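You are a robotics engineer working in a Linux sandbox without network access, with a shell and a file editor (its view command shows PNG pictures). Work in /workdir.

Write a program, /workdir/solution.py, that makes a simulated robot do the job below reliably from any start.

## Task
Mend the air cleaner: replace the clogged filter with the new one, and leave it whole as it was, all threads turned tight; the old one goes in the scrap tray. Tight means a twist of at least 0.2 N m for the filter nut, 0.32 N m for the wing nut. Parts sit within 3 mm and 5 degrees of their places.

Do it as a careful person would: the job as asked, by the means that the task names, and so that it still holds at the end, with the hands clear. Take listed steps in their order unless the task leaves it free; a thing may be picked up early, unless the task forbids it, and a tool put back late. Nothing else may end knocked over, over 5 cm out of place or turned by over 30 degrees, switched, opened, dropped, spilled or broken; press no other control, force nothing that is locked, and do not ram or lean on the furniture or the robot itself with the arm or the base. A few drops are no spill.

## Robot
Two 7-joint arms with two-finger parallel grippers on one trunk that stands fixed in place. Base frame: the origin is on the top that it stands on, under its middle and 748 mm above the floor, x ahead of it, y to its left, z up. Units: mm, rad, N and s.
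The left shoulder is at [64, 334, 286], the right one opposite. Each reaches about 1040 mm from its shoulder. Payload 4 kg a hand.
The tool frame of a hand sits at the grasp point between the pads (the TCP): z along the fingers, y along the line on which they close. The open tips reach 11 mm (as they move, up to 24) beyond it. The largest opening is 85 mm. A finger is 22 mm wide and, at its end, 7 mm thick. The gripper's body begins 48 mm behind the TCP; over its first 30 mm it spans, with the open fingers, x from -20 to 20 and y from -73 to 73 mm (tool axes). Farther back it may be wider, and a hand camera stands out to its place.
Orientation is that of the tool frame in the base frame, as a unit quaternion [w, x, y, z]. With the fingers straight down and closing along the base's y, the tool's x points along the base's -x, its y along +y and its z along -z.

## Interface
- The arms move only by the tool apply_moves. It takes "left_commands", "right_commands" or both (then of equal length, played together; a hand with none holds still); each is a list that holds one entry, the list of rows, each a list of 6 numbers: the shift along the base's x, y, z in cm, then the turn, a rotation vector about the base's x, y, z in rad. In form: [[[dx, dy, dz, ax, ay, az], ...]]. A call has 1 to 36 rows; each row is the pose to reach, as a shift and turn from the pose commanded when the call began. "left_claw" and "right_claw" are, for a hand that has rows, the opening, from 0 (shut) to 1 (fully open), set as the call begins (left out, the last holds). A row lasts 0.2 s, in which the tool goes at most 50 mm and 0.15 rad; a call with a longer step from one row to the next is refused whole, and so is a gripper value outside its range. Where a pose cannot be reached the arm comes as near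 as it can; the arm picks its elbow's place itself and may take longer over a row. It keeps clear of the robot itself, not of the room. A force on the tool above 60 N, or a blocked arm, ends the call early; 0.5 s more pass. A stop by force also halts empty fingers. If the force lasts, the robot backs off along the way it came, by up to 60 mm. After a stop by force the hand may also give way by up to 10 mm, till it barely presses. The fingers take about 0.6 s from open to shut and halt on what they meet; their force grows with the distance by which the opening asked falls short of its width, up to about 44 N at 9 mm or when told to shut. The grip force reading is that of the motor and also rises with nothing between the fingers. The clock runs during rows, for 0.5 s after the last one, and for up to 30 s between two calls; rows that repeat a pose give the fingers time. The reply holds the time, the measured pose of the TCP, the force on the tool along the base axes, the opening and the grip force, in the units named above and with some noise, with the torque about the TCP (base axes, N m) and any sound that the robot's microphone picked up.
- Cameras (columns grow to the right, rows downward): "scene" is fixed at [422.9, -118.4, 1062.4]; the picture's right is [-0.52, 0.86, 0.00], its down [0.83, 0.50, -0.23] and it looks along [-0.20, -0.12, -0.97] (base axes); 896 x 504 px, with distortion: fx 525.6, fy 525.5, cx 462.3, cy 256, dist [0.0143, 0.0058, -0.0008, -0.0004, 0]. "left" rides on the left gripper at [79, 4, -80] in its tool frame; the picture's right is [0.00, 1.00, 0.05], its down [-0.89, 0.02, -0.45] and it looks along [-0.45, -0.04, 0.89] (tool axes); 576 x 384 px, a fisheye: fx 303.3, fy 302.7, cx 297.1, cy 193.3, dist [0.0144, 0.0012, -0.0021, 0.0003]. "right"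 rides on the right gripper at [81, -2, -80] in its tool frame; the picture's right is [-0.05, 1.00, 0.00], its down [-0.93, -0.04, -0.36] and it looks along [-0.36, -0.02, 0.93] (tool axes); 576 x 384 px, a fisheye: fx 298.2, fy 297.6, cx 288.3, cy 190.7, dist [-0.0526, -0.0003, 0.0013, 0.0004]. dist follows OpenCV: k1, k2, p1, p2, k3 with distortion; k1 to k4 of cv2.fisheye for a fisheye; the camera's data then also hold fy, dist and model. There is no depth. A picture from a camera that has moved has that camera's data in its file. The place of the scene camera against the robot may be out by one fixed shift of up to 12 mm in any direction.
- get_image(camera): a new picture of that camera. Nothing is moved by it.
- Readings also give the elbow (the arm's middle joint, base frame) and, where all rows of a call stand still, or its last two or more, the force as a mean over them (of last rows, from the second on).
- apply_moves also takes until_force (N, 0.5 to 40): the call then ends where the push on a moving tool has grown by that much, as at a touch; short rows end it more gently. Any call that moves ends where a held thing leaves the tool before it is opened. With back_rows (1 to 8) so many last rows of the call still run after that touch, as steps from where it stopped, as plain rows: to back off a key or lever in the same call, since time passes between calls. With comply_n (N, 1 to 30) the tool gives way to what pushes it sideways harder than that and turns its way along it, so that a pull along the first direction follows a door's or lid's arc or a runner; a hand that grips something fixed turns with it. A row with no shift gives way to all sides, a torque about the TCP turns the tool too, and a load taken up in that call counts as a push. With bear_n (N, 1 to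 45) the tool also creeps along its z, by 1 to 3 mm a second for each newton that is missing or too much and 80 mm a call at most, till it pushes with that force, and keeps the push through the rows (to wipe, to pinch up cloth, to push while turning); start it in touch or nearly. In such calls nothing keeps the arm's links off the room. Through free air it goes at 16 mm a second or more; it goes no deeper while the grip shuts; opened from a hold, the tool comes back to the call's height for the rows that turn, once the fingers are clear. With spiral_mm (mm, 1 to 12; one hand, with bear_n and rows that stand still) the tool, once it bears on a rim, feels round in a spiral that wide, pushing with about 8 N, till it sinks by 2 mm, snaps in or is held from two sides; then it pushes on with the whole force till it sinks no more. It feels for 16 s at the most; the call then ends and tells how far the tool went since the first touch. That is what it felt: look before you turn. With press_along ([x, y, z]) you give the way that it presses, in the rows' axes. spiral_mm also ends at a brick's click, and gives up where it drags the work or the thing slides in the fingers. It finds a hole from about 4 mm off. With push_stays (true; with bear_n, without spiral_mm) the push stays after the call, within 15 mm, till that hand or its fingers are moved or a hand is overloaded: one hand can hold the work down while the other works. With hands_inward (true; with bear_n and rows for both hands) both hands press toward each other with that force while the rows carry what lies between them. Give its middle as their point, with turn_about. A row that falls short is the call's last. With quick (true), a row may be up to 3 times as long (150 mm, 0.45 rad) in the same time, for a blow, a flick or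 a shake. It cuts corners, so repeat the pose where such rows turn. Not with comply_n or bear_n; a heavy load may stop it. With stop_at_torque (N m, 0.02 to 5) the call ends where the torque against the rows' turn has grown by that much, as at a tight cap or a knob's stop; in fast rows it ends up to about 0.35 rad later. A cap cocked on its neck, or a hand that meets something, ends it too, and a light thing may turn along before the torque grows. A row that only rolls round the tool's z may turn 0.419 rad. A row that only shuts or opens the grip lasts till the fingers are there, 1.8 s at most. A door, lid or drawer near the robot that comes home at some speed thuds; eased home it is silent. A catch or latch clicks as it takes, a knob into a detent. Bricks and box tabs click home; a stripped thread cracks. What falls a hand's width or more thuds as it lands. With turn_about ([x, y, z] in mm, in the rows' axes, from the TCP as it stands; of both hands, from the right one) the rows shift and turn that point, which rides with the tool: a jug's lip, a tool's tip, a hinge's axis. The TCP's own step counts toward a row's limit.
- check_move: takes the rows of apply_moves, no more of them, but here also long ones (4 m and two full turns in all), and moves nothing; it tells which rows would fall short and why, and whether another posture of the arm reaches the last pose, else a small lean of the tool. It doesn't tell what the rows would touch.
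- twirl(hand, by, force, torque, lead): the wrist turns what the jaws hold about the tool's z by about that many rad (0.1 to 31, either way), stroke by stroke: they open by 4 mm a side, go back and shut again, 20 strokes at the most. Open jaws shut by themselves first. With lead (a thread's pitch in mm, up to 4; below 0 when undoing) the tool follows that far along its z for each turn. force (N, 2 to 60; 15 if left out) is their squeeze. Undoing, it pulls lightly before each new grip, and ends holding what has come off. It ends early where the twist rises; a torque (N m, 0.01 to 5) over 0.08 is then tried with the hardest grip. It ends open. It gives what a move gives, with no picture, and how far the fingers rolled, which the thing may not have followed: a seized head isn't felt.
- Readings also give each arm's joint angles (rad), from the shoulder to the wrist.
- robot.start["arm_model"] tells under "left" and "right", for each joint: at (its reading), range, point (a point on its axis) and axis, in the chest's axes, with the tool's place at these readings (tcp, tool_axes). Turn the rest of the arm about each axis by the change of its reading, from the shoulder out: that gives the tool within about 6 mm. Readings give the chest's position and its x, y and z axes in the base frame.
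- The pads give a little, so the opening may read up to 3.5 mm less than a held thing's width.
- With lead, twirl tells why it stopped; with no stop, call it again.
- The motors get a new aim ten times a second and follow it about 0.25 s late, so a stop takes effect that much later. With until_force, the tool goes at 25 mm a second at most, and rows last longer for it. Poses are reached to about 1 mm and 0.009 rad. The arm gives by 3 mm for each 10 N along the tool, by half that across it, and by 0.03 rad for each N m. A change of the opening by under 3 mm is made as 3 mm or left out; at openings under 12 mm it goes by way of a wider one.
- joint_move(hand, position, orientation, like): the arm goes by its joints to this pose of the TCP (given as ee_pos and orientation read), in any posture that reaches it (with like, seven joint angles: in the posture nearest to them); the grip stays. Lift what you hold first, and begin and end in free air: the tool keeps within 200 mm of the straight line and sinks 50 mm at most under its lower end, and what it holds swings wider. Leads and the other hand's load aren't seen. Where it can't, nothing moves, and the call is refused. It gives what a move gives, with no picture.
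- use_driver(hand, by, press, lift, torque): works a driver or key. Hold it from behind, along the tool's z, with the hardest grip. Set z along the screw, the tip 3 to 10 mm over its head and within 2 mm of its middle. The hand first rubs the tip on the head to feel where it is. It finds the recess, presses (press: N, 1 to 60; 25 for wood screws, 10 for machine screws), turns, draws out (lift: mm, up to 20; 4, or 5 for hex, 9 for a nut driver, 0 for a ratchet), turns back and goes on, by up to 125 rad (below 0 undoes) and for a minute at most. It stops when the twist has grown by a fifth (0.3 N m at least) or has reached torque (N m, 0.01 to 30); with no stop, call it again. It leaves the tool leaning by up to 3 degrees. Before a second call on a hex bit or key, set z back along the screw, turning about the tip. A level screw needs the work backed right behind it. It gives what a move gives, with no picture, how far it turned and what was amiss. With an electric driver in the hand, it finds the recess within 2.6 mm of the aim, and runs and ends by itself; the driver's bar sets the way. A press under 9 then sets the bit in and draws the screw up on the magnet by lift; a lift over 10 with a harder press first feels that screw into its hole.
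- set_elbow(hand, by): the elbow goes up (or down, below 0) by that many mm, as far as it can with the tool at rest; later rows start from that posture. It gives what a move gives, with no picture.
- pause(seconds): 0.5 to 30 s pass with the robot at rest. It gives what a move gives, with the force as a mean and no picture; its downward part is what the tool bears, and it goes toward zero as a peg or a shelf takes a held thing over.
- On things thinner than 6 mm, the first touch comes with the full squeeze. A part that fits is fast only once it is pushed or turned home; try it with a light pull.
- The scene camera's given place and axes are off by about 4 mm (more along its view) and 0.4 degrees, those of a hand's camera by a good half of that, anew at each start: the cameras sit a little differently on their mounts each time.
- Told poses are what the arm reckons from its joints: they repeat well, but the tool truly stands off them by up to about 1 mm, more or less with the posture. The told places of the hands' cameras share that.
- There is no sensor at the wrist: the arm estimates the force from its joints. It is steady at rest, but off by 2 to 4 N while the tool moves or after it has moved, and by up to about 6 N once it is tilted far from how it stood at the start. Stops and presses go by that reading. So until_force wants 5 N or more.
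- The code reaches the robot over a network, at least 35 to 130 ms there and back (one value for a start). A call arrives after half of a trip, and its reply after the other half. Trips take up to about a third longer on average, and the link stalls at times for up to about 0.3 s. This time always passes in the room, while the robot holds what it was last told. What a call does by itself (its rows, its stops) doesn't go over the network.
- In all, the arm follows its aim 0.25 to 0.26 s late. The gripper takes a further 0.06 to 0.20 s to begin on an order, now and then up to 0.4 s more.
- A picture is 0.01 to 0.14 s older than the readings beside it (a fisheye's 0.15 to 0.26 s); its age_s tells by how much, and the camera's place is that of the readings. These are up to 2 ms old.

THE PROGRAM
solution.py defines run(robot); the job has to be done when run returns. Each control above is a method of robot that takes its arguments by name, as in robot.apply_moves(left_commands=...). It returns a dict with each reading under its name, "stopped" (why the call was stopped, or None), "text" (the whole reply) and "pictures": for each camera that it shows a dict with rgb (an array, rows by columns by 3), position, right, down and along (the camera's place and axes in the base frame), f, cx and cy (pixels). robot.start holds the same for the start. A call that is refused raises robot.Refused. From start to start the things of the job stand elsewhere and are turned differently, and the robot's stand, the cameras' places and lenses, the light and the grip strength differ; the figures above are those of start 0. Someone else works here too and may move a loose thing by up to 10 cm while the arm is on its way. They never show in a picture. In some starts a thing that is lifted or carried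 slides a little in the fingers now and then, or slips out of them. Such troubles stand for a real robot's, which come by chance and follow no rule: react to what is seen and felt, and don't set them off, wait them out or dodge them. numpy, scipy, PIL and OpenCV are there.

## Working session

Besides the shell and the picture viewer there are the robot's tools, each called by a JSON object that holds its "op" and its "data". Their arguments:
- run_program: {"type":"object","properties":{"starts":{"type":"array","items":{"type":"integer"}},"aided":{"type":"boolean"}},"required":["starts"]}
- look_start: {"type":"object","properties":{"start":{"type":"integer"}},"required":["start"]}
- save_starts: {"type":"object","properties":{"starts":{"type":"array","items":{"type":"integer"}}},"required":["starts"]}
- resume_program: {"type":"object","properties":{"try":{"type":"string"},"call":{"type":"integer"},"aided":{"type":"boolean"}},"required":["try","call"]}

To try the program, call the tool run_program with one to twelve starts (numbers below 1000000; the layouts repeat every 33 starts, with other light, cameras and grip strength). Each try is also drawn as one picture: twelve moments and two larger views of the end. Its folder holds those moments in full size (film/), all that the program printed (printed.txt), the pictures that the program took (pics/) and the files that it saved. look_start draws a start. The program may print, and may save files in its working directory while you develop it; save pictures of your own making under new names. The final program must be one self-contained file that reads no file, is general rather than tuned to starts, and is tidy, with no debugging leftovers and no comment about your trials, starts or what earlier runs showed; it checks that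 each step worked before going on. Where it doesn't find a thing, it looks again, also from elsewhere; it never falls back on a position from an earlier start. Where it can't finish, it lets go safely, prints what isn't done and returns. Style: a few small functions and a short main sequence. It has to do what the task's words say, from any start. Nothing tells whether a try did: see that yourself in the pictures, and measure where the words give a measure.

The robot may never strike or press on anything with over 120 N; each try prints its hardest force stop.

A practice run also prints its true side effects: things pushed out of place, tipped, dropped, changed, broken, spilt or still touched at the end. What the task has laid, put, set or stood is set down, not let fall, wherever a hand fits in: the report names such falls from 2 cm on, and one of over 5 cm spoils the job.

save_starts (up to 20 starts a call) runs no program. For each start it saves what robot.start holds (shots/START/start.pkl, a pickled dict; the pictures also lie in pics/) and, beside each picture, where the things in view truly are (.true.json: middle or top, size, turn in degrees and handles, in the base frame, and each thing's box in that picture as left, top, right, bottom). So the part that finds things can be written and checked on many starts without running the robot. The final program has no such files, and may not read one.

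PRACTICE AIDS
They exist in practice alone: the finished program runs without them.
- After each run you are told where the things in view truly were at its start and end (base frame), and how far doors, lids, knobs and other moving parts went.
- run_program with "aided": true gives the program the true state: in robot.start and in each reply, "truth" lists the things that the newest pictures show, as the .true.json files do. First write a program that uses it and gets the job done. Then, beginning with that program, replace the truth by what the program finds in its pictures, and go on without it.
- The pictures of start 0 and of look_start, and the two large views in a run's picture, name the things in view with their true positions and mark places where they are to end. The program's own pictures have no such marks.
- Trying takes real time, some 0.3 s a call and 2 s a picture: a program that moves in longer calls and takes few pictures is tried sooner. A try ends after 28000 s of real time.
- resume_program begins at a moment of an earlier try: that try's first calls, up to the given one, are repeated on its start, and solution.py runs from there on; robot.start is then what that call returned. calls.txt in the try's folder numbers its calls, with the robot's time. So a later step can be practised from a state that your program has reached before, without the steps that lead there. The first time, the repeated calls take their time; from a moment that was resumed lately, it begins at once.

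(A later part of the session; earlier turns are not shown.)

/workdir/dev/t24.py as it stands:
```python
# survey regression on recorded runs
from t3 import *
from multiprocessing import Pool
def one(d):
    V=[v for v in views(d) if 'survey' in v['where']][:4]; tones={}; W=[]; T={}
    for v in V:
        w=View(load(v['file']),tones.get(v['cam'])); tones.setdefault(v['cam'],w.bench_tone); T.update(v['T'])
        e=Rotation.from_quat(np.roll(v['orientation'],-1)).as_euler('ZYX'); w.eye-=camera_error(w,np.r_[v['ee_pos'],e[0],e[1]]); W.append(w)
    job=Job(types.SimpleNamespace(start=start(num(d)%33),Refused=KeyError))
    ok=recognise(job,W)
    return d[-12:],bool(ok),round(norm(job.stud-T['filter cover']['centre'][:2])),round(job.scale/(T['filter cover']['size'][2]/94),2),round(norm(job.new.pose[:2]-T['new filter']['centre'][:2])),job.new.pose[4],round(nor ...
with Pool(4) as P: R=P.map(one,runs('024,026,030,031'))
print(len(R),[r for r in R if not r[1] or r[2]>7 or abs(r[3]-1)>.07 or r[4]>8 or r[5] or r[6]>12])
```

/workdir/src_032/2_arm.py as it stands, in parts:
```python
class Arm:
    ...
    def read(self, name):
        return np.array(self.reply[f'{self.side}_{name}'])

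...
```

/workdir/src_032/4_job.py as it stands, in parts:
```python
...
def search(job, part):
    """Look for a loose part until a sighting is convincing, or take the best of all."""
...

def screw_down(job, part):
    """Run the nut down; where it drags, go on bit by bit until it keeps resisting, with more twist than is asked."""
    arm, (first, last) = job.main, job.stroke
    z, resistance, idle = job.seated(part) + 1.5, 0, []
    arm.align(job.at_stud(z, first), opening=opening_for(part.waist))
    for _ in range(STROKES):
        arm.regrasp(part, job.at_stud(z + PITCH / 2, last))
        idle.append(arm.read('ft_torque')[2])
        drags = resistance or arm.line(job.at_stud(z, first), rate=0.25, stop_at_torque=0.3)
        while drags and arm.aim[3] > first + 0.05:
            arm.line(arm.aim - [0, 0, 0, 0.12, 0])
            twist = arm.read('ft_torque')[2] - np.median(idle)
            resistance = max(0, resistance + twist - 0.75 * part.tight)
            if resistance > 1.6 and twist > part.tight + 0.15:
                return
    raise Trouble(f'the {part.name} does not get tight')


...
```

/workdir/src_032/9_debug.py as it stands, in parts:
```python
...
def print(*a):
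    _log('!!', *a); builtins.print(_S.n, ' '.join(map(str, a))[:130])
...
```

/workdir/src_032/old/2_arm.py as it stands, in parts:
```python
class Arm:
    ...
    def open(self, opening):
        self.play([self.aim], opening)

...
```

View /workdir/runs/032_start289/film.png

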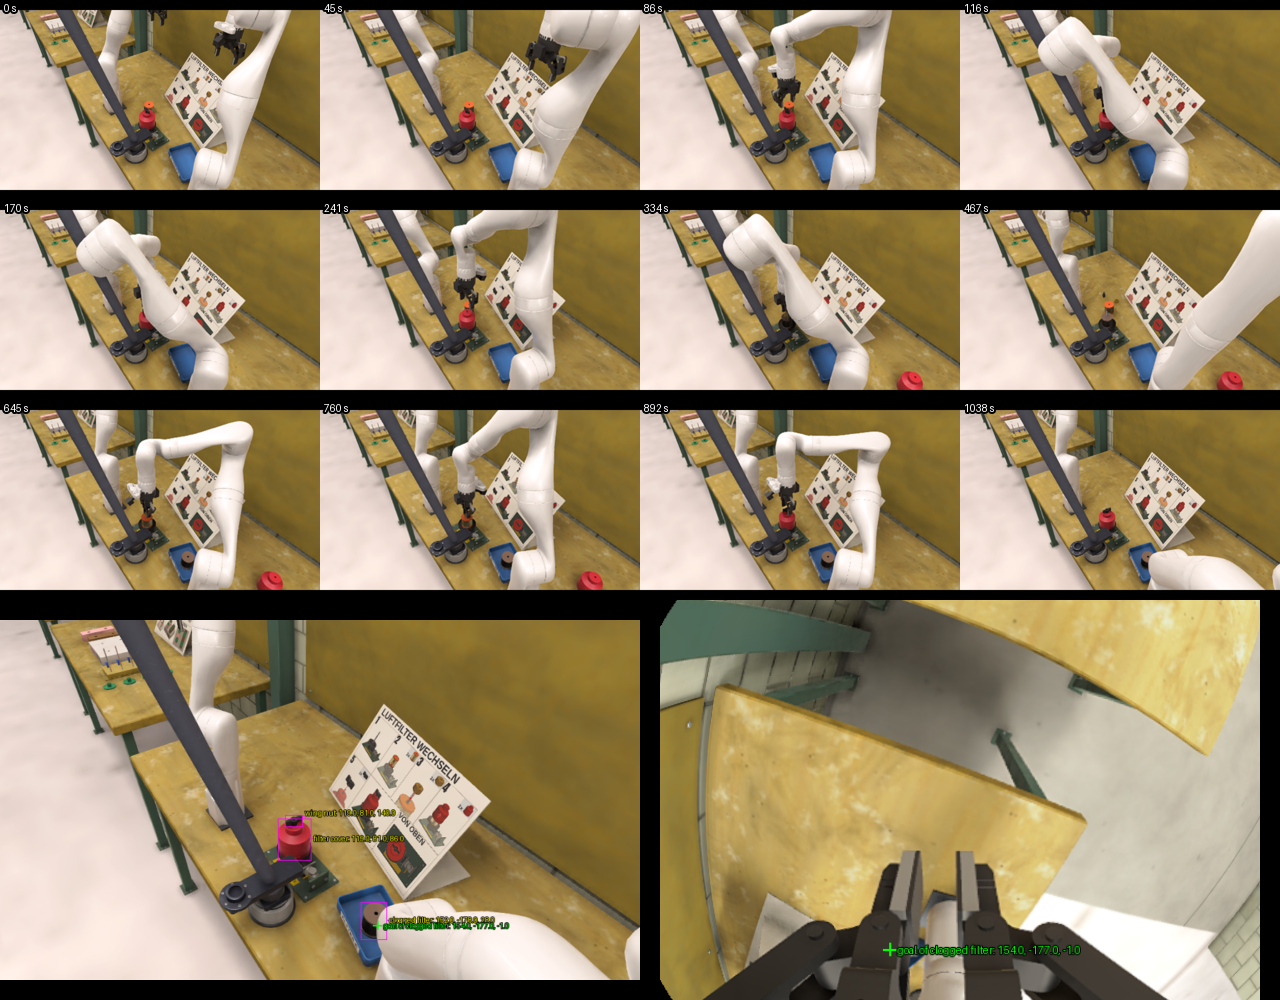

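```bash
cd /workdir; for s in 289 284; do echo == $s; grep -E "screw_down|^==|feel_top" runs/032_start$s/log.txt | sed -n '/put_on filter nut/,$p' | sed -E 's/put_on\///; s/screw_down/sd/' | grep -v 'sd/regrasp p=' | cut -c1-110; done; cat dev/exp_tight.txt
```

```text
== 289
== 319 put_on filter nut bench=-4.7 scale=0.954 stud=119.5 81.4 -0.14 3.00
343 653 r sd/align p=118.8 81.4 131.9 y=-0.14 F=-4 1 1 Tz=-0.16 w=56.4
344 654 r sd/align p=120.0 81.7 135.2 y=-0.14 F=-4 0 -1 Tz=-0.32 w=56.4
346 659 r sd/regrasp/grasp p=120.0 81.2 129.3 y=3.00 F=-2 -0 -0 Tz=-0.14 w=25.5
347 662 r sd p=118.6 81.4 128.7 y=-0.15 F=-4 -1 -1 Tz=-0.33 w=25.5
349 667 r sd/regrasp/grasp p=119.7 81.1 128.9 y=3.00 F=-3 -2 2 Tz=-0.23 w=25.5
350 670 r sd p=119.1 81.5 128.3 y=-0.15 F=-3 -1 0 Tz=-0.17 w=25.5
352 676 r sd/regrasp/grasp p=120.0 81.1 129.4 y=3.00 F=-1 -1 -1 Tz=-0.23 w=25.5
353 680 r sd p=119.0 81.4 128.4 y=-0.15 F=-2 -1 -0 Tz=-0.15 w=25.2
355 685 r sd/regrasp/grasp p=120.1 81.2 128.8 y=3.00 F=-1 -2 2 Tz=0.00 w=25.2
356 688 r sd p=118.8 81.5 127.7 y=-0.15 F=-4 -2 -0 Tz=-0.18 w=25.2
358 694 r sd/regrasp/grasp p=119.8 81.2 129.2 y=3.00 F=-2 -2 -1 Tz=-0.27 w=25.2
359 699 r sd p=119.4 81.4 128.5 y=-0.15 F=-6 -3 -1 Tz=-0.25 w=24.8
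361 704 r sd/regrasp/grasp p=119.8 81.2 128.9 y=3.00 F=-2 1 -1 Tz=-0.17 w=24.8
362 707 r sd p=119.0 81.3 128.3 y=-0.15 F=-4 -1 0 Tz=-0.14 w=24.8
364 712 r sd/regrasp/grasp p=120.6 81.1 129.3 y=3.00 F=-1 -1 1 Tz=-0.11 w=24.8
365 716 r sd p=118.4 81.6 128.6 y=-0.15 F=-4 -2 -0 Tz=-0.32 w=24.8
367 721 r sd/regrasp/grasp p=120.0 81.1 128.8 y=3.00 F=-3 -1 0 Tz=-0.13 w=24.8
368 724 r sd p=118.8 81.5 128.2 y=-0.15 F=-4 -3 1 Tz=-0.23 w=24.8
370 729 r sd/regrasp/grasp p=120.2 81.1 128.9 y=3.00 F=-2 -0 0 Tz=-0.27 w=24.8
371 733 r sd p=118.4 81.5 128.3 y=-0.15 F=-4 -4 1 Tz=-0.11 w=24.8
373 738 r sd/regrasp/grasp p=119.9 81.1 129.2 y=3.00 F=-1 -1 1 Tz=-0.07 w=24.8
374 742 r sd p=118.6 81.4 128.7 y=-0.15 F=-3 -5 1 Tz=-0.14 w=24.8
376 747 r sd/regrasp/grasp p=119.8 81.4 129.2 y=3.00 F=-1 -3 1 Tz=-0.19 w=24.8
377 750 r sd p=118.9 81.4 128.7 y=-0.15 F=-6 -3 -0 Tz=-0.31 w=24.8
379 756 r sd/regrasp/grasp p=120.2 81.0 129.3 y=3.00 F=-1 -1 0 Tz=-0.26 w=24.8
380 760 r sd p=118.7 81.5 128.6 y=-0.15 F=-6 -2 1 Tz=-0.26 w=24.8
382 766 r sd/regrasp/grasp p=120.1 81.1 129.2 y=3.00 F=-2 0 2 Tz=-0.19 w=24.8
383 769 r sd p=118.8 81.5 128.2 y=-0.15 F=-4 -3 2 Tz=-0.07 w=24.8
385 774 r sd/regrasp/grasp p=120.0 81.2 129.3 y=3.00 F=-2 -0 -0 Tz=-0.12 w=24.8
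386 776 r sd p=119.1 81.7 129.0 y=1.64 F=-0 -2 -1 Tz=-0.37 w=25.2 TORQUE
387 777 r sd p=119.2 81.5 129.0 y=1.53 F=1 -1 2 Tz=-0.03 w=25.5
388 778 r sd p=119.3 81.6 128.9 y=1.41 F=-0 -2 2 Tz=-0.01 w=25.5
389 779 r sd p=119.3 81.6 128.8 y=1.29 F=-0 -0 1 Tz=-0.07 w=25.2
390 780 r sd p=119.5 81.8 128.8 y=1.17 F=0 -1 1 Tz=0.30 w=24.8
391 780 r sd p=119.2 81.2 128.8 y=1.06 F=1 -2 2 Tz=0.12 w=25.5
392 781 r sd p=119.5 81.5 128.8 y=0.93 F=-0 2 0 Tz=-0.21 w=25.5
393 782 r sd p=119.6 81.5 128.7 y=0.81 F=-1 1 -0 Tz=-0.17 w=25.5
394 782 r sd p=119.7 81.5 128.7 y=0.69 F=-0 1 0 Tz=-0.16 w=24.8
395 783 r sd p=119.1 81.1 128.7 y=0.58 F=-0 -1 1 Tz=0.18 w=25.2
396 784 r sd p=118.8 80.9 128.6 y=0.45 F=-2 -2 -1 Tz=0.08 w=25.5
397 785 r sd p=119.8 81.5 128.4 y=0.33 F=-0 -2 -2 Tz=-0.07 w=25.5
398 786 r sd p=119.4 81.3 128.6 y=0.20 F=-2 -2 -1 Tz=-0.30 w=25.2
399 786 r sd p=119.3 81.3 128.6 y=0.10 F=0 -1 -0 Tz=0.13 w=24.8
400 787 r sd p=118.9 81.3 128.7 y=-0.03 F=-1 -2 0 Tz=0.15 w=25.5
401 788 r sd p=119.2 81.4 128.6 y=-0.15 F=-1 -0 0 Tz=0.06 w=25.5
403 793 r sd/regrasp/grasp p=119.3 81.1 126.6 y=3.00 F=-0 0 -0 Tz=-0.34 w=25.5
404 794 r sd p=119.5 81.0 126.6 y=2.88 F=-2 -0 -1 Tz=0.00 w=25.5
405 794 r sd p=119.4 81.1 126.5 y=2.77 F=-2 -0 -0 Tz=-0.04 w=24.8
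406 795 r sd p=119.3 81.1 126.5 y=2.66 F=-1 -0 -1 Tz=0.55 w=25.2
407 796 r sd p=120.1 80.8 126.5 y=2.53 F=-2 -2 1 Tz=0.12 w=25.5
408 797 r sd p=119.8 80.9 126.5 y=2.40 F=1 -2 1 Tz=-0.10 w=25.5
409 798 r sd p=119.5 81.0 126.5 y=2.28 F=-2 0 -2 Tz=-0.08 w=25.2
410 798 r sd p=119.4 81.1 126.4 y=2.17 F=-2 3 -1 Tz=0.16 w=25.2
411 799 r sd p=119.7 80.6 126.3 y=2.05 F=-2 -0 -0 Tz=0.29 w=25.5
416 804 r feel_top p=119.3 80.8 152.2 y=2.04 F=-3 0 1 Tz=-0.06 w=14.3
417 806 r feel_top/touch p=119.4 80.8 137.5 y=2.04 F=-4 -0 3 Tz=-0.07 w=13.9 TOUCH
418 807 r feel_top p=119.4 81.2 168.0 y=2.04 F=-3 -1 -0 Tz=-0.30 w=14.3
== 418 put_on filter cover bench=-4.7 scale=0.954 stud=119.5 81.4 -0.14 3.00
439 850 r feel_top p=119.5 81.3 170.0 y=0.00 F=-2 -0 2 Tz=-0.16 w=13.9
440 851 r feel_top/touch p=119.9 81.6 154.4 y=0.00 F=-2 -1 2 Tz=-0.17 w=13.9 TOUCH
441 852 r feel_top p=119.7 81.1 184.3 y=-0.00 F=-2 -2 -1 Tz=-0.35 w=13.9
== 441 put_on wing nut bench=-4.7 scale=0.954 stud=119.5 81.4 -0.14 3.00
465 887 r sd/align p=119.3 81.4 162.6 y=-0.14 F=-0 1 1 Tz=0.00 w=56.1
466 888 r sd/align p=120.0 82.1 165.5 y=-0.14 F=-0 0 1 Tz=-0.27 w=56.1
468 893 r sd/regrasp/grasp p=119.6 81.2 161.5 y=3.00 F=-2 0 0 Tz=-0.11 w=17.3
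469 896 r sd p=119.1 81.2 161.0 y=-0.15 F=-2 -2 -1 Tz=-0.25 w=17.3
471 902 r sd/regrasp/grasp p=119.6 81.2 161.7 y=3.00 F=-2 -2 -0 Tz=-0.33 w=16.7
472 908 r sd p=118.9 81.4 161.1 y=-0.15 F=-3 -5 2 Tz=-0.11 w=16.7
474 913 r sd/regrasp/grasp p=119.9 81.4 161.8 y=3.00 F=-2 1 2 Tz=-0.28 w=16.7
475 917 r sd p=118.7 81.2 161.2 y=-0.14 F=-4 -2 1 Tz=-0.28 w=16.7
477 923 r sd/regrasp/grasp p=120.0 81.0 161.3 y=3.00 F=-2 -1 1 Tz=-0.23 w=16.7
478 926 r sd p=118.9 81.2 160.9 y=-0.14 F=-3 -1 2 Tz=-0.24 w=16.7
480 932 r sd/regrasp/grasp p=119.7 81.2 161.6 y=3.00 F=-4 -1 -1 Tz=-0.19 w=16.7
481 935 r sd p=118.9 81.2 161.2 y=-0.14 F=-2 -2 1 Tz=-0.13 w=16.7
483 941 r sd/regrasp/grasp p=120.0 81.3 161.7 y=3.00 F=-1 -1 1 Tz=-0.28 w=16.7
484 945 r sd p=118.9 81.2 161.2 y=-0.15 F=-2 -3 -1 Tz=-0.15 w=16.7
486 950 r sd/regrasp/grasp p=119.8 81.5 161.1 y=3.00 F=-2 -1 0 Tz=-0.23 w=16.7
487 954 r sd p=118.6 81.3 160.6 y=-0.15 F=-4 -2 0 Tz=-0.28 w=16.7
489 959 r sd/regrasp/grasp p=119.9 81.3 161.0 y=3.00 F=-1 -1 1 Tz=-0.25 w=16.3
490 963 r sd p=119.1 81.4 160.5 y=-0.14 F=-4 -2 1 Tz=-0.25 w=16.3
492 968 r sd/regrasp/grasp p=120.1 81.2 161.7 y=3.00 F=-2 -1 0 Tz=-0.28 w=16.0
493 972 r sd p=118.6 81.4 161.2 y=-0.15 F=-4 -3 1 Tz=-0.13 w=16.0
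495 978 r sd/regrasp/grasp p=119.7 81.3 161.5 y=3.00 F=-1 -2 0 Tz=-0.28 w=16.0
496 983 r sd p=118.8 81.4 161.2 y=-0.14 F=-6 -2 -0 Tz=-0.36 w=16.0
498 989 r sd/regrasp/grasp p=120.2 81.3 161.4 y=3.00 F=-2 -0 1 Tz=-0.11 w=16.0
499 992 r sd p=118.5 81.4 161.1 y=-0.14 F=-3 -2 -0 Tz=-0.16 w=16.0
501 997 r sd/regrasp/grasp p=119.6 81.4 161.2 y=3.00 F=-1 -2 -0 Tz=-0.20 w=16.0
502 1000 r sd p=119.2 81.3 160.8 y=-0.14 F=-3 -4 2 Tz=-0.02 w=16.0
504 1006 r sd/regrasp/grasp p=119.7 81.3 161.5 y=3.00 F=-1 -3 1 Tz=-0.20 w=16.0
505 1008 r sd p=119.2 81.0 161.2 y=0.69 F=-1 -2 -0 Tz=-0.41 w=16.0 TORQUE
506 1009 r sd p=119.1 81.0 161.3 y=0.59 F=-0 -2 -0 Tz=-0.01 w=16.3
507 1010 r sd p=119.3 81.2 161.3 y=0.47 F=-2 -2 -0 Tz=0.15 w=16.7
508 1011 r sd p=119.3 81.2 161.2 y=0.35 F=-2 -3 0 Tz=-0.02 w=17.3
509 1012 r sd p=119.3 81.2 161.2 y=0.22 F=-1 -2 0 Tz=-0.17 w=17.3
510 1012 r sd p=119.7 81.3 161.2 y=0.10 F=-2 -0 1 Tz=0.03 w=16.7
511 1013 r sd p=119.7 81.3 161.2 y=-0.02 F=-2 -1 -0 Tz=-0.24 w=16.3
512 1014 r sd p=119.5 81.3 161.2 y=-0.13 F=-2 -0 2 Tz=0.35 w=16.0
514 1019 r sd/regrasp/grasp p=119.4 81.2 158.5 y=3.01 F=-2 -2 0 Tz=-0.01 w=16.0
515 1020 r sd p=119.3 81.2 158.5 y=2.91 F=-1 -3 0 Tz=0.50 w=16.0
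516 1020 r sd p=119.3 81.2 158.5 y=2.79 F=-0 -1 1 Tz=0.63 w=16.3
517 1021 r sd p=119.3 81.2 158.5 y=2.67 F=-1 0 2 Tz=0.36 w=16.3
522 1029 r feel_top p=119.7 81.9 188.7 y=1.07 F=-1 -0 2 Tz=-0.11 w=13.9
523 1030 r feel_top/touch p=119.9 81.9 173.6 y=1.07 F=-2 -1 2 Tz=-0.09 w=13.9 TOUCH
524 1032 r feel_top p=119.7 81.7 203.8 y=1.07 F=-1 -1 0 Tz=-0.20 w=13.9
== 524 withdraw bench=-4.7 scale=0.954 stud=119.5 81.4 -0.14 3.00
== 284
== 282 put_on filter nut bench=-2.1 scale=1.000 stud=146.5 -41.9 -2.91 0.23
306 542 l sd/align p=147.1 -41.3 141.8 y=-2.92 F=1 -1 -0 Tz=0.11 w=56.4
307 542 l sd/align p=146.0 -42.1 144.1 y=-2.91 F=0 -1 -1 Tz=-0.02 w=56.4
309 547 l sd/regrasp/grasp p=145.3 -41.9 135.9 y=0.23 F=0 2 0 Tz=0.17 w=26.0
310 550 l sd p=147.6 -41.3 135.4 y=-2.90 F=3 3 -1 Tz=0.15 w=26.0
312 556 l sd/regrasp/grasp p=145.4 -41.8 136.3 y=0.23 F=-0 2 -1 Tz=-0.05 w=26.0
313 562 l sd p=147.6 -41.5 135.6 y=-2.91 F=0 1 -1 Tz=0.27 w=26.0 TORQUE
315 567 l sd/regrasp/grasp p=146.4 -41.6 133.4 y=0.23 F=2 -1 0 Tz=-0.07 w=26.0
316 571 l sd p=147.0 -41.4 133.1 y=-2.92 F=0 -0 -1 Tz=0.08 w=26.0
318 576 l sd/regrasp/grasp p=146.4 -41.9 133.5 y=0.23 F=0 1 1 Tz=0.06 w=26.0
319 580 l sd p=146.9 -41.6 133.1 y=-2.92 F=0 1 -1 Tz=-0.06 w=26.0
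321 585 l sd/regrasp/grasp p=146.4 -41.6 133.5 y=0.23 F=1 -0 -0 Tz=-0.16 w=26.0
322 586 l sd p=146.5 -41.4 133.2 y=-0.43 F=0 -2 -1 Tz=0.16 w=26.0 TORQUE
323 587 l sd p=146.5 -41.4 133.2 y=-0.54 F=1 -1 -1 Tz=0.21 w=26.0
324 588 l sd p=146.5 -41.4 133.2 y=-0.66 F=-0 -1 0 Tz=0.14 w=26.0
325 589 l sd p=146.6 -41.4 133.2 y=-0.79 F=0 -0 -1 Tz=0.16 w=26.0
326 590 l sd p=146.6 -41.3 133.1 y=-0.91 F=-0 0 0 Tz=0.09 w=26.0
327 590 l sd p=146.6 -41.3 133.1 y=-1.02 F=0 -0 -0 Tz=0.01 w=26.0
328 591 l sd p=146.6 -41.3 133.1 y=-1.15 F=0 0 -1 Tz=0.17 w=26.0
329 592 l sd p=146.7 -41.3 133.1 y=-1.27 F=0 -1 0 Tz=0.18 w=26.0
330 593 l sd p=146.7 -41.3 133.0 y=-1.38 F=1 -1 -1 Tz=0.04 w=26.0
331 593 l sd p=146.7 -41.3 133.0 y=-1.51 F=1 -1 0 Tz=0.08 w=26.0
332 594 l sd p=146.8 -41.3 133.0 y=-1.63 F=1 0 -1 Tz=0.06 w=26.0
333 595 l sd p=146.8 -41.3 133.0 y=-1.74 F=2 -1 -1 Tz=0.14 w=26.0
334 596 l sd p=146.8 -41.3 132.9 y=-1.86 F=1 1 0 Tz=0.14 w=26.0
335 596 l sd p=146.8 -41.3 132.9 y=-1.99 F=-0 0 0 Tz=0.04 w=26.0
336 597 l sd p=146.9 -41.3 132.9 y=-2.11 F=1 -0 -0 Tz=0.11 w=26.0
337 598 l sd p=146.9 -41.3 132.9 y=-2.23 F=1 -1 -0 Tz=-0.05 w=26.0
338 599 l sd p=146.9 -41.3 132.9 y=-2.34 F=-2 -0 -0 Tz=-0.01 w=26.0
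339 600 l sd p=146.9 -41.4 132.8 y=-2.47 F=-1 -0 -0 Tz=0.15 w=26.0
340 600 l sd p=147.0 -41.4 132.8 y=-2.58 F=1 -0 -1 Tz=0.07 w=26.0
341 601 l sd p=147.0 -41.4 132.8 y=-2.71 F=0 -1 -0 Tz=0.13 w=26.0
342 602 l sd p=147.0 -41.4 132.8 y=-2.82 F=0 -1 -0 Tz=-0.03 w=26.0
343 603 l sd p=147.0 -41.5 132.7 y=-2.95 F=0 -2 0 Tz=0.02 w=26.0
345 608 l sd/regrasp/grasp p=146.3 -41.9 133.8 y=0.23 F=0 0 -0 Tz=0.10 w=26.0
346 612 l sd p=146.8 -41.6 133.2 y=-2.91 F=3 1 -1 Tz=0.14 w=26.0
348 617 l sd/regrasp/grasp p=146.3 -41.5 134.5 y=0.23 F=-0 0 -2 Tz=-0.12 w=26.0
349 623 l sd p=147.0 -41.5 133.6 y=-2.91 F=3 2 -1 Tz=-0.02 w=26.0
351 628 l sd/regrasp/grasp p=146.2 -41.6 134.1 y=0.23 F=0 0 -0 Tz=-0.06 w=26.0
352 632 l sd p=147.1 -41.6 133.4 y=-2.92 F=1 3 -1 Tz=0.07 w=26.0
354 637 l sd/regrasp/grasp p=146.4 -41.4 133.8 y=0.23 F=-0 2 -1 Tz=-0.08 w=26.0
355 642 l sd p=146.7 -41.6 133.1 y=-2.91 F=-0 -0 -1 Tz=0.03 w=26.0
357 648 l sd/regrasp/grasp p=146.3 -42.0 134.2 y=0.23 F=-1 -0 0 Tz=-0.01 w=26.0
358 651 l sd p=147.0 -41.4 133.5 y=-2.92 F=2 3 -0 Tz=0.11 w=26.0
360 656 l sd/regrasp/grasp p=146.0 -41.8 134.3 y=0.23 F=-0 0 -0 Tz=-0.05 w=26.0
361 658 l sd p=146.9 -41.9 134.0 y=-0.75 F=1 1 -1 Tz=-0.24 w=26.0 TORQUE
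362 659 l sd p=146.8 -41.8 134.0 y=-0.84 F=-1 0 -0 Tz=0.48 w=26.4
363 660 l sd p=147.0 -42.0 133.9 y=-0.97 F=0 0 -1 Tz=0.43 w=26.8
364 660 l sd p=146.8 -41.8 133.8 y=-1.09 F=1 -1 -0 Tz=0.17 w=26.8
365 661 l sd p=146.9 -42.0 133.7 y=-1.22 F=1 -1 -0 Tz=0.02 w=26.4
366 662 l sd p=146.8 -41.9 133.6 y=-1.33 F=0 -0 -0 Tz=0.33 w=26.0
367 663 l sd p=146.8 -41.9 133.5 y=-1.44 F=-0 -0 -0 Tz=0.47 w=26.4
368 664 l sd p=146.8 -41.5 133.6 y=-1.57 F=-0 -1 -0 Tz=0.32 w=26.8
369 664 l sd p=146.8 -41.7 133.6 y=-1.70 F=-0 -0 -0 Tz=0.11 w=26.8
370 665 l sd p=146.8 -41.6 133.5 y=-1.82 F=-0 -1 -0 Tz=0.20 w=26.0
371 666 l sd p=146.9 -41.5 133.6 y=-1.93 F=0 0 -1 Tz=0.54 w=26.4
376 672 l feel_top p=146.6 -42.0 161.2 y=-1.95 F=0 0 -1 Tz=0.24 w=14.4
377 673 l feel_top/touch p=146.4 -42.0 145.4 y=-1.95 F=-0 0 1 Tz=0.01 w=14.4 TOUCH
378 674 l feel_top p=146.6 -42.0 175.7 y=-1.95 F=0 1 -1 Tz=-0.13 w=14.4
== 378 put_on filter cover bench=-2.1 scale=1.000 stud=146.5 -41.9 -2.91 0.23
397 708 l feel_top p=146.2 -41.4 178.1 y=0.00 F=0 -0 -1 Tz=0.14 w=13.6
398 709 l feel_top/touch p=146.3 -41.9 163.5 y=0.00 F=1 -0 -0 Tz=0.22 w=13.6 TOUCH
399 710 l feel_top p=146.4 -41.9 193.5 y=0.00 F=1 -1 -2 Tz=-0.01 w=13.6
== 399 put_on wing nut bench=-2.1 scale=1.000 stud=146.5 -41.9 -2.91 0.23
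423 739 l sd/align p=147.0 -41.6 171.9 y=-2.91 F=1 -0 -1 Tz=0.09 w=55.5
424 740 l sd/align p=145.8 -41.8 171.6 y=-2.91 F=1 -1 -1 Tz=0.05 w=55.5
426 745 l sd/regrasp/grasp p=145.6 -41.8 168.0 y=0.23 F=-0 2 -1 Tz=0.04 w=18.0
427 748 l sd p=147.2 -41.5 167.3 y=-2.92 F=2 3 -0 Tz=0.18 w=18.0
429 753 l sd/regrasp/grasp p=145.3 -42.1 167.6 y=0.23 F=0 2 -0 Tz=0.00 w=18.0
430 757 l sd p=147.4 -41.6 167.3 y=-2.91 F=3 2 0 Tz=0.11 w=18.0
432 762 l sd/regrasp/grasp p=146.0 -42.0 167.5 y=0.23 F=0 2 0 Tz=-0.06 w=18.0
433 768 l sd p=147.3 -41.5 166.9 y=-2.91 F=2 2 -0 Tz=0.11 w=18.0
435 773 l sd/regrasp/grasp p=145.9 -42.1 168.2 y=0.23 F=-0 1 -1 Tz=0.02 w=18.0
436 777 l sd p=147.1 -41.5 167.8 y=-2.92 F=2 3 -0 Tz=-0.02 w=18.0
438 782 l sd/regrasp/grasp p=145.6 -41.9 167.6 y=0.23 F=1 2 -0 Tz=0.07 w=18.0
439 786 l sd p=147.7 -41.3 167.3 y=-2.91 F=4 2 -1 Tz=0.10 w=18.0
441 791 l sd/regrasp/grasp p=145.5 -42.0 167.7 y=0.23 F=0 1 0 Tz=0.03 w=18.0
442 795 l sd p=147.5 -41.4 166.9 y=-2.92 F=4 2 -2 Tz=0.15 w=18.0
444 801 l sd/regrasp/grasp p=145.6 -42.0 167.8 y=0.23 F=1 2 0 Tz=0.02 w=18.0
445 806 l sd p=147.4 -41.4 167.4 y=-2.92 F=4 3 -1 Tz=0.11 w=17.6
447 811 l sd/regrasp/grasp p=145.7 -42.0 167.6 y=0.23 F=-0 2 -1 Tz=0.02 w=17.6
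448 816 l sd p=147.2 -41.4 167.0 y=-2.92 F=2 3 1 Tz=0.13 w=17.6
450 821 l sd/regrasp/grasp p=146.1 -42.0 168.0 y=0.23 F=-1 2 0 Tz=0.09 w=17.6
451 824 l sd p=146.9 -41.3 167.7 y=-2.91 F=2 4 0 Tz=0.13 w=17.6
453 829 l sd/regrasp/grasp p=145.5 -42.2 167.9 y=0.23 F=-1 2 0 Tz=0.18 w=17.6
454 832 l sd p=146.5 -41.6 167.3 y=-2.92 F=3 4 -1 Tz=0.11 w=16.8
456 838 l sd/regrasp/grasp p=145.6 -41.9 168.0 y=0.23 F=0 2 -1 Tz=0.09 w=16.8
457 840 l sd p=146.1 -40.9 167.9 y=-1.18 F=1 2 -1 Tz=-0.30 w=16.8 TORQUE
458 841 l sd p=146.2 -41.1 167.8 y=-1.26 F=-0 -0 0 Tz=0.50 w=16.8
459 842 l sd p=146.2 -41.1 167.8 y=-1.38 F=-0 0 0 Tz=0.63 w=17.2
460 842 l sd p=146.3 -41.1 167.8 y=-1.50 F=-1 2 0 Tz=0.72 w=17.2
461 843 l sd p=146.4 -41.1 167.8 y=-1.61 F=-1 1 0 Tz=0.89 w=17.2
466 850 l feel_top p=146.8 -41.6 198.3 y=-0.09 F=-0 1 0 Tz=0.18 w=14.0
467 852 l feel_top/touch p=146.3 -41.5 183.3 y=-0.09 F=0 1 1 Tz=0.23 w=14.0 TOUCH
468 853 l feel_top p=146.1 -42.3 213.6 y=-0.09 F=-0 1 -1 Tz=-0.06 w=14.0
== 468 withdraw bench=-2.1 scale=1.000 stud=146.5 -41.9 -2.91 0.23
arm = job.main; part = job.wing_nut if arm.aim[2] > 140 else job.nut
first, last = job.stroke; z = job.seated(part) + 1.5
arm.align(job.at_stud(z, last), opening=56); arm.to_height(z); arm.grasp(part)
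def probe():
    T = [arm.read('ft_torque')[2]] + [robot.robot.pause(seconds=0.5)['right_ft_torque'][2] for _ in range(7)]
    robot.get_image(camera='right'); t = robot.T.get(part.name, {})
    _log('#', f'{arm.aim[3]:.2f} {arm.pose[3]:.2f} nut={t.get("yaw")} z={t.get("foot_top_z")} T={np.mean(T):.2f}+-{np.std(T):.2f} w={arm.read("grip_width")}', _f(T[:4], 2))
    return np.mean(T)
probe()
for stroke in range(2):
    if stroke == 0: arm.line(job.at_stud(z, 0.3 if part.winged else 2.5))
    while arm.aim[3] > (first if part.winged else 0.8):
        arm.line(arm.aim - [0, 0, 0, 0.1, 0])
        if probe() > 3: return
    if not part.winged: break
    arm.regrasp(job.at_stud(z, arm.aim[3] + np.pi))
arm.release()
```

```bash
cd /workdir/dev; sed -i "s/,round(norm(job.tray.pose.*$/,0/" t24.py; (nohup python t24.py > t24.out 2>&1 &) ; cat > audit2.py <<'E'
# unaided logs: tightening peaks over idle, troubles, forces
import sys,re,glob,numpy as np
for d in sorted(sum([glob.glob(f'/workdir/runs/{p}_start*') for p in sys.argv[1].split(',')],[])):
    L=open(d+'/log.txt').read().split('\n'); out=[]; cur=[]; idle=[]
    for l in L:
        if re.search(r'/screw_down p=',l): cur.append(float(re.search(r'Tz=(\S+)',l)[1]))
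        elif 'screw_down/regrasp/grasp' in l: idle.append(float(re.search(r'Tz=(\S+)',l)[1]))
        elif 'put_on/release' in l and cur: out.append(np.sort(np.array(cur)-np.median(idle))[::-1][:3].round(2).tolist()); cur=[]; idle=[]
    F=max(np.linalg.norm(list(map(float,m.split()))) for m in re.findall(r'F=(\S+ \S+ \S+)','\n'.join(L)))
    print(d[-12:],f'F{F:.0f}',out,'tilted fits',sum('FIT' in l and 'tilt=0' not in l.split('|')[0] for l in L),'troubles',sum(l.startswith('!!') for l in L),'spiral',sum('spiral' in l or 'felt' in l for l in L))
E
python audit2.py 032
```

```text
032_start269 F12 [[1.28, 1.03, 0.62], [0.9, 0.62, 0.62]] tilted fits 0 troubles 1 spiral 0
032_start272 F10 [[1.18, 1.02, 0.67], [0.9, 0.75, 0.62]] tilted fits 1 troubles 0 spiral 0
032_start275 F13 [[1.09, 0.78, 0.57], [0.73, 0.71, 0.61]] tilted fits 0 troubles 1 spiral 0
032_start284 F16 [[0.59, 0.53, 0.52], [0.86, 0.69, 0.6]] tilted fits 0 troubles 0 spiral 0
032_start285 F13 [[0.92, 0.6, 0.58], [0.75, 0.58, 0.54]] tilted fits 0 troubles 0 spiral 0
032_start288 F12 [[0.94, 0.84, 0.64], [0.97, 0.81, 0.43]] tilted fits 0 troubles 0 spiral 0
032_start289 F13 [[0.74, 0.49, 0.48], [0.86, 0.73, 0.59]] tilted fits 0 troubles 1 spiral 0
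032_start290 F14 [[0.98, 0.82, 0.7], [0.87, 0.82, 0.56]] tilted fits 0 troubles 0 spiral 0
032_start292 F10 [[0.97, 0.96, 0.6], [0.92, 0.74, 0.72]] tilted fits 0 troubles 0 spiral 0
032_start293 F15 [[0.7, 0.64, 0.52], [0.87, 0.75, 0.54]] tilted fits 1 troubles 0 spiral 0
032_start295 F13 [[1.21, 0.96, 0.85], [0.82, 0.8, 0.66]] tilted fits 0 troubles 1 spiral 0
032_start296 F10 [[1.09, 0.83, 0.76], [0.88, 0.78, 0.64]] tilted fits 0 troubles 0 spiral 0
```

{"op": "run_program", "data": {"starts": [297,298,299,300,301,303,304,306,307,309,310,311]}}

```text
start 297: the program ran to its end; ended at 973 s after 458 calls; force stops 0; side effects: none; picture: runs/033_start297/film.png
truly, at the start (base frame, mm): new filter middle [157.0, -571.0, 23.0], turned 0.0 degrees; filter cover middle [83.0, -187.0, 90.0], turned 83.0 degrees; wing nut middle [83.0, -187.0, 151.0], turned -115.0 degrees; cleaner scrap top [175.0, 66.0, -4.0], turned 66.0 degrees
truly, at the end (base frame, mm): new filter middle [157.0, -571.0, 23.0], turned 0.0 degrees; filter cover middle [210.0, -134.0, 41.0], turned 11.0 degrees; filter nut middle [226.0, -316.0, 1.0], turned 171.0 degrees; wing nut middle [209.0, -225.0, 3.0], turned 29.0 degrees; clogged filter middle [82.0, -188.0, 73.0], turned 83.0 degrees; cleaner scrap top [175.0, 66.0, -4.0], turned 66.0 degrees
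223 scrap: there is no free place for the clogged filter
223 scrap: there is no free place for the clogged filter
223 scrap: there is no free place for the clogged filter
223 scrap: there is no free place for the clogged filter
223 scrap: there is no free place for the clogged filter
223 scrap: there is no free place for the clogged filter
338 scrap: there is no free place for the clogged filter
338 scrap: there is no free place for the clogged filter
338 scrap: there is no free place for the clogged filter
338 scrap: there is no free place for the clogged filter
338 scrap: there is no free place for the clogged filter
453 scrap: there is no free place for the clogged filter
453 withdraw: there is no free place for the clogged filter
453 withdraw: there is no free place for the clogged filter
453 withdraw: there is no free place for the clogged filter
453 withdraw: there is no free place for the clogged filter
453 withdraw: there is no free place for the clogged filter
453 withdraw: there is no free place for the clogged filter
458 Not done: scrap the clogged filter
458 Not done: put on the new filter
458 Not done: put on the filter nut
458 Not done: put on the filter cover
458 Not done: put on the wing nut
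END cpu 295

start 298: the program ran to its end; ended at 868 s after 494 calls; force stops 0; side effects: none; picture: runs/033_start298/film.png
truly, at the start (base frame, mm): new filter middle [97.0, 201.0, 23.0], turned -169.0 degrees; filter cover middle [137.0, -159.0, 84.0], turned -90.0 degrees; wing nut middle [137.0, -159.0, 138.0], turned -163.0 degrees; cleaner scrap top [304.0, -396.0, -1.0], turned -90.0 degrees; leaflet middle [476.0, -55.0, 135.0], turned -81.0 degrees; scrap tray middle [304.0, -396.0, 11.0], turned -90.0 degrees
truly, at the end (base frame, mm): filter cover middle [137.0, -158.0, 84.0], turned -90.0 degrees; wing nut middle [137.0, -159.0, 137.0], turned -14.0 degrees; clogged filter middle [305.0, -395.0, 27.0], turned 138.0 degrees; cleaner scrap top [304.0, -396.0, -1.0], turned -90.0 degrees
END cpu 36

start 299: the program ran to its end; ended at 850 s after 432 calls; force stops 0; side effects: none; picture: runs/033_start299/film.png
truly, at the start (base frame, mm): new filter middle [289.0, 252.0, 27.0], turned -98.0 degrees; filter cover middle [151.0, -49.0, 89.0], turned -95.0 degrees; wing nut middle [151.0, -49.0, 145.0], turned -162.0 degrees; cleaner scrap top [205.0, -298.0, 2.0], turned -77.0 degrees; leaflet middle [465.0, -35.0, 137.0], turned -82.0 degrees; scrap tray middle [205.0, -298.0, 15.0], turned -77.0 degrees
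truly, at the end (base frame, mm): filter cover middle [151.0, -49.0, 89.0], turned -94.0 degrees; wing nut middle [151.0, -49.0, 143.0], turned 0.0 degrees; clogged filter middle [204.0, -299.0, 31.0], turned -172.0 degrees; cleaner scrap top [205.0, -299.0, 2.0], turned -77.0 degrees
END cpu 32

start 300: the program ran to its end; ended at 1095 s after 595 calls; force stops 0; side effects: none; picture: runs/033_start300/film.png
truly, at the start (base frame, mm): new filter middle [91.0, 215.0, 25.0], turned 140.0 degrees; filter cover middle [113.0, 84.0, 95.0], turned -86.0 degrees; wing nut middle [113.0, 84.0, 156.0], turned -86.0 degrees; cleaner scrap top [199.0, -166.0, -4.0], turned -77.0 degrees; leaflet middle [429.0, 115.0, 131.0], turned -88.0 degrees; scrap tray middle [199.0, -166.0, 9.0], turned -77.0 degrees
truly, at the end (base frame, mm): new filter middle [113.0, 84.0, 76.0], turned 65.0 degrees; filter cover middle [113.0, 84.0, 95.0], turned -86.0 degrees; filter nut middle [113.0, 84.0, 117.0], turned 42.0 degrees; wing nut middle [113.0, 84.0, 156.0], turned -70.0 degrees; clogged filter middle [200.0, -167.0, 28.0], turned -42.0 degrees
114 put_aside: the wing nut slipped out of the hand
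271 put_on: the new filter slipped out of the hand
313 put_on: the new filter slipped out of the hand
END cpu 63

start 301: the program ran to its end; ended at 974 s after 486 calls; force stops 0; side effects: none; picture: runs/033_start301/film.png
truly, at the start (base frame, mm): new filter middle [248.0, 140.0, 27.0], turned -179.0 degrees; filter cover middle [133.0, 164.0, 90.0], turned -88.0 degrees; wing nut middle [133.0, 164.0, 145.0], turned -86.0 degrees; cleaner scrap top [107.0, -168.0, 3.0], turned -89.0 degrees; leaflet middle [469.0, 123.0, 123.0], turned -76.0 degrees
truly, at the end (base frame, mm): new filter middle [133.0, 164.0, 73.0], turned 147.0 degrees; filter cover middle [133.0, 164.0, 90.0], turned -88.0 degrees; filter nut middle [133.0, 164.0, 110.0], turned 32.0 degrees; wing nut middle [133.0, 164.0, 144.0], turned -82.0 degrees; clogged filter middle [103.0, -170.0, 32.0], turned -39.0 degrees; cleaner scrap top [107.0, -168.0, 3.0], turned -89.0 degrees
END cpu 35

start 303: the program ran to its end; ended at 1484 s after 1299 calls; force stops 0; side effects: none; picture: runs/033_start303/film.png
truly, at the start (base frame, mm): new filter middle [244.0, 138.0, 25.0], turned -133.0 degrees; filter cover middle [138.0, -96.0, 94.0], turned -84.0 degrees; wing nut middle [138.0, -96.0, 155.0], turned -84.0 degrees; cleaner scrap top [301.0, -349.0, -4.0], turned -59.0 degrees; leaflet middle [512.0, -82.0, 131.0], turned -85.0 degrees; scrap tray middle [301.0, -349.0, 9.0], turned -59.0 degrees
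truly, at the end (base frame, mm): new filter middle [244.0, 138.0, 25.0], turned -133.0 degrees; filter cover middle [346.0, 240.0, 43.0], turned -102.0 degrees; filter nut middle [153.0, 45.0, 1.0], turned 104.0 degrees; wing nut middle [284.0, -119.0, 3.0], turned -40.0 degrees; clogged filter middle [138.0, -96.0, 76.0], turned -84.0 degrees; cleaner scrap top [301.0, -349.0, -4.0], turned -59.0 degrees
281 scrap: the scrap tray was not found
373 scrap: the scrap tray was not found
465 scrap: the scrap tray was not found
557 scrap: the scrap tray was not found
649 scrap: the scrap tray was not found
743 scrap: the scrap tray was not found
835 scrap: the scrap tray was not found
927 scrap: the scrap tray was not found
1019 scrap: the scrap tray was not found
1111 scrap: the scrap tray was not found
1203 scrap: the scrap tray was not found
1297 scrap: the scrap tray was not found
1299 Not done: scrap the clogged filter
1299 Not done: put on the new filter
1299 Not done: put on the filter nut
1299 Not done: put on the filter cover
1299 Not done: put on the wing nut
END cpu 135

start 304: the program ran to its end; ended at 844 s after 427 calls; force stops 0; side effects: none; picture: runs/033_start304/film.png
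truly, at the start (base frame, mm): new filter middle [260.0, 57.0, 23.0], turned 34.0 degrees; filter cover middle [139.0, 106.0, 86.0], turned -95.0 degrees; wing nut middle [139.0, 106.0, 141.0], turned 8.0 degrees; cleaner scrap top [242.0, -79.0, -2.0], turned -95.0 degrees; leaflet middle [477.0, 154.0, 125.0], turned -97.0 degrees; scrap tray middle [242.0, -79.0, 12.0], turned -95.0 degrees
truly, at the end (base frame, mm): new filter middle [138.0, 106.0, 70.0], turned -29.0 degrees; filter cover middle [140.0, 106.0, 86.0], turned -96.0 degrees; wing nut middle [139.0, 106.0, 141.0], turned -43.0 degrees; clogged filter middle [241.0, -79.0, 27.0], turned -41.0 degrees; cleaner scrap top [242.0, -79.0, -2.0], turned -95.0 degrees
END cpu 35

start 306: the program did not end by itself; ended at 21494 s after 10643 calls; force stops 0; side effects: none; picture: runs/033_start306/film.png
truly, at the start (base frame, mm): new filter middle [308.0, -555.0, 22.0], turned 14.0 degrees; filter cover middle [208.0, -257.0, 82.0], turned 85.0 degrees; wing nut middle [208.0, -257.0, 136.0], turned 85.0 degrees; cleaner scrap top [152.0, 67.0, -2.0], turned 86.0 degrees
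truly, at the end (base frame, mm): filter cover middle [208.0, -258.0, 82.0], turned 85.0 degrees; wing nut middle [289.0, -177.0, 3.0], turned 23.0 degrees; clogged filter middle [149.0, 69.0, 26.0], turned 49.0 degrees; cleaner scrap top [152.0, 67.0, -2.0], turned 86.0 degrees
41 measure_cleaner: the wing nut was not seen on the stud
55 measure_cleaner: the wing nut was not seen on the stud
69 measure_cleaner: the wing nut was not seen on the stud
83 measure_cleaner: the wing nut was not seen on the stud
97 measure_cleaner: the wing nut was not seen on the stud
111 measure_cleaner: the wing nut was not seen on the stud
125 measure_cleaner: the wing nut was not seen on the stud
139 measure_cleaner: the wing nut was not seen on the stud
153 measure_cleaner: the wing nut was not seen on the stud
171 measure_cleaner: the cover was not felt where it was seen
255 put_aside: the wing nut slipped out of the hand
1715 put_on: the wing nut could not be picked up
2879 put_on: the wing nut could not be picked up
4043 put_on: the wing nut could not be picked up
5207 put_on: the wing nut could not be picked up
6371 put_on: the wing nut could not be picked up
7535 put_on: the wing nut could not be picked up
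8699 put_on: the wing nut could not be picked up
9863 put_on: the wing nut could not be picked up

start 307: the program ran to its end; ended at 912 s after 462 calls; force stops 0; side effects: none; picture: runs/033_start307/film.png
truly, at the start (base frame, mm): new filter middle [257.0, 236.0, 24.0], turned -46.0 degrees; filter cover middle [149.0, 67.0, 86.0], turned -84.0 degrees; wing nut middle [149.0, 67.0, 141.0], turned 79.0 degrees; cleaner scrap top [282.0, -182.0, -1.0], turned -56.0 degrees; leaflet middle [454.0, 193.0, 134.0], turned -102.0 degrees; scrap tray middle [282.0, -182.0, 12.0], turned -56.0 degrees
truly, at the end (base frame, mm): new filter middle [149.0, 68.0, 70.0], turned -117.0 degrees; filter cover middle [149.0, 68.0, 86.0], turned -84.0 degrees; filter nut middle [149.0, 67.0, 106.0], turned 32.0 degrees; wing nut middle [149.0, 67.0, 140.0], turned -25.0 degrees; clogged filter middle [282.0, -181.0, 28.0], turned -52.0 degrees; cleaner scrap top [282.0, -182.0, -1.0], turned -56.0 degrees
363 put_on: the fingers did not get the wing nut
END cpu 52

start 309: the program ran to its end; ended at 845 s after 457 calls; force stops 0; side effects: none; picture: runs/033_start309/film.png
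truly, at the start (base frame, mm): new filter middle [271.0, -296.0, 19.0], turned -105.0 degrees; filter cover middle [175.0, -137.0, 79.0], turned 95.0 degrees; wing nut middle [175.0, -137.0, 135.0], turned 76.0 degrees; cleaner scrap top [160.0, 86.0, -5.0], turned 94.0 degrees
truly, at the end (base frame, mm): filter cover middle [176.0, -137.0, 79.0], turned 96.0 degrees; wing nut middle [175.0, -137.0, 133.0], turned 163.0 degrees; clogged filter middle [158.0, 86.0, 23.0], turned 64.0 degrees
END cpu 31

start 310: the program ran to its end; ended at 933 s after 507 calls; force stops 0; side effects: none; picture: runs/033_start310/film.png
truly, at the start (base frame, mm): new filter middle [160.0, -202.0, 25.0], turned 81.0 degrees; filter cover middle [165.0, 140.0, 89.0], turned 86.0 degrees; wing nut middle [165.0, 140.0, 145.0], turned 122.0 degrees; cleaner scrap top [262.0, 389.0, 1.0], turned 61.0 degrees; scrap tray middle [262.0, 389.0, 15.0], turned 61.0 degrees
truly, at the end (base frame, mm): new filter middle [165.0, 140.0, 72.0], turned 45.0 degrees; filter cover middle [165.0, 140.0, 89.0], turned 85.0 degrees; filter nut middle [165.0, 140.0, 109.0], turned -135.0 degrees; wing nut middle [165.0, 140.0, 144.0], turned -161.0 degrees; clogged filter middle [260.0, 391.0, 30.0], turned -62.0 degrees; cleaner scrap top [262.0, 389.0, 1.0], turned 61.0 degrees
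END cpu 41

start 311: the program ran to its end; ended at 959 s after 478 calls; force stops 0; side effects: none; picture: runs/033_start311/film.png
truly, at the start (base frame, mm): new filter middle [200.0, 264.0, 25.0], turned -14.0 degrees; filter cover middle [146.0, 132.0, 88.0], turned -86.0 degrees; wing nut middle [146.0, 132.0, 144.0], turned -86.0 degrees; cleaner scrap top [172.0, -117.0, -1.0], turned -58.0 degrees; leaflet middle [435.0, 158.0, 128.0], turned -96.0 degrees; scrap tray middle [172.0, -117.0, 12.0], turned -58.0 degrees
truly, at the end (base frame, mm): new filter middle [146.0, 132.0, 72.0], turned -91.0 degrees; filter cover middle [146.0, 133.0, 88.0], turned -86.0 degrees; filter nut middle [146.0, 132.0, 109.0], turned -88.0 degrees; wing nut middle [146.0, 132.0, 144.0], turned -51.0 degrees; clogged filter middle [171.0, -118.0, 28.0], turned -59.0 degrees
END cpu 38
```

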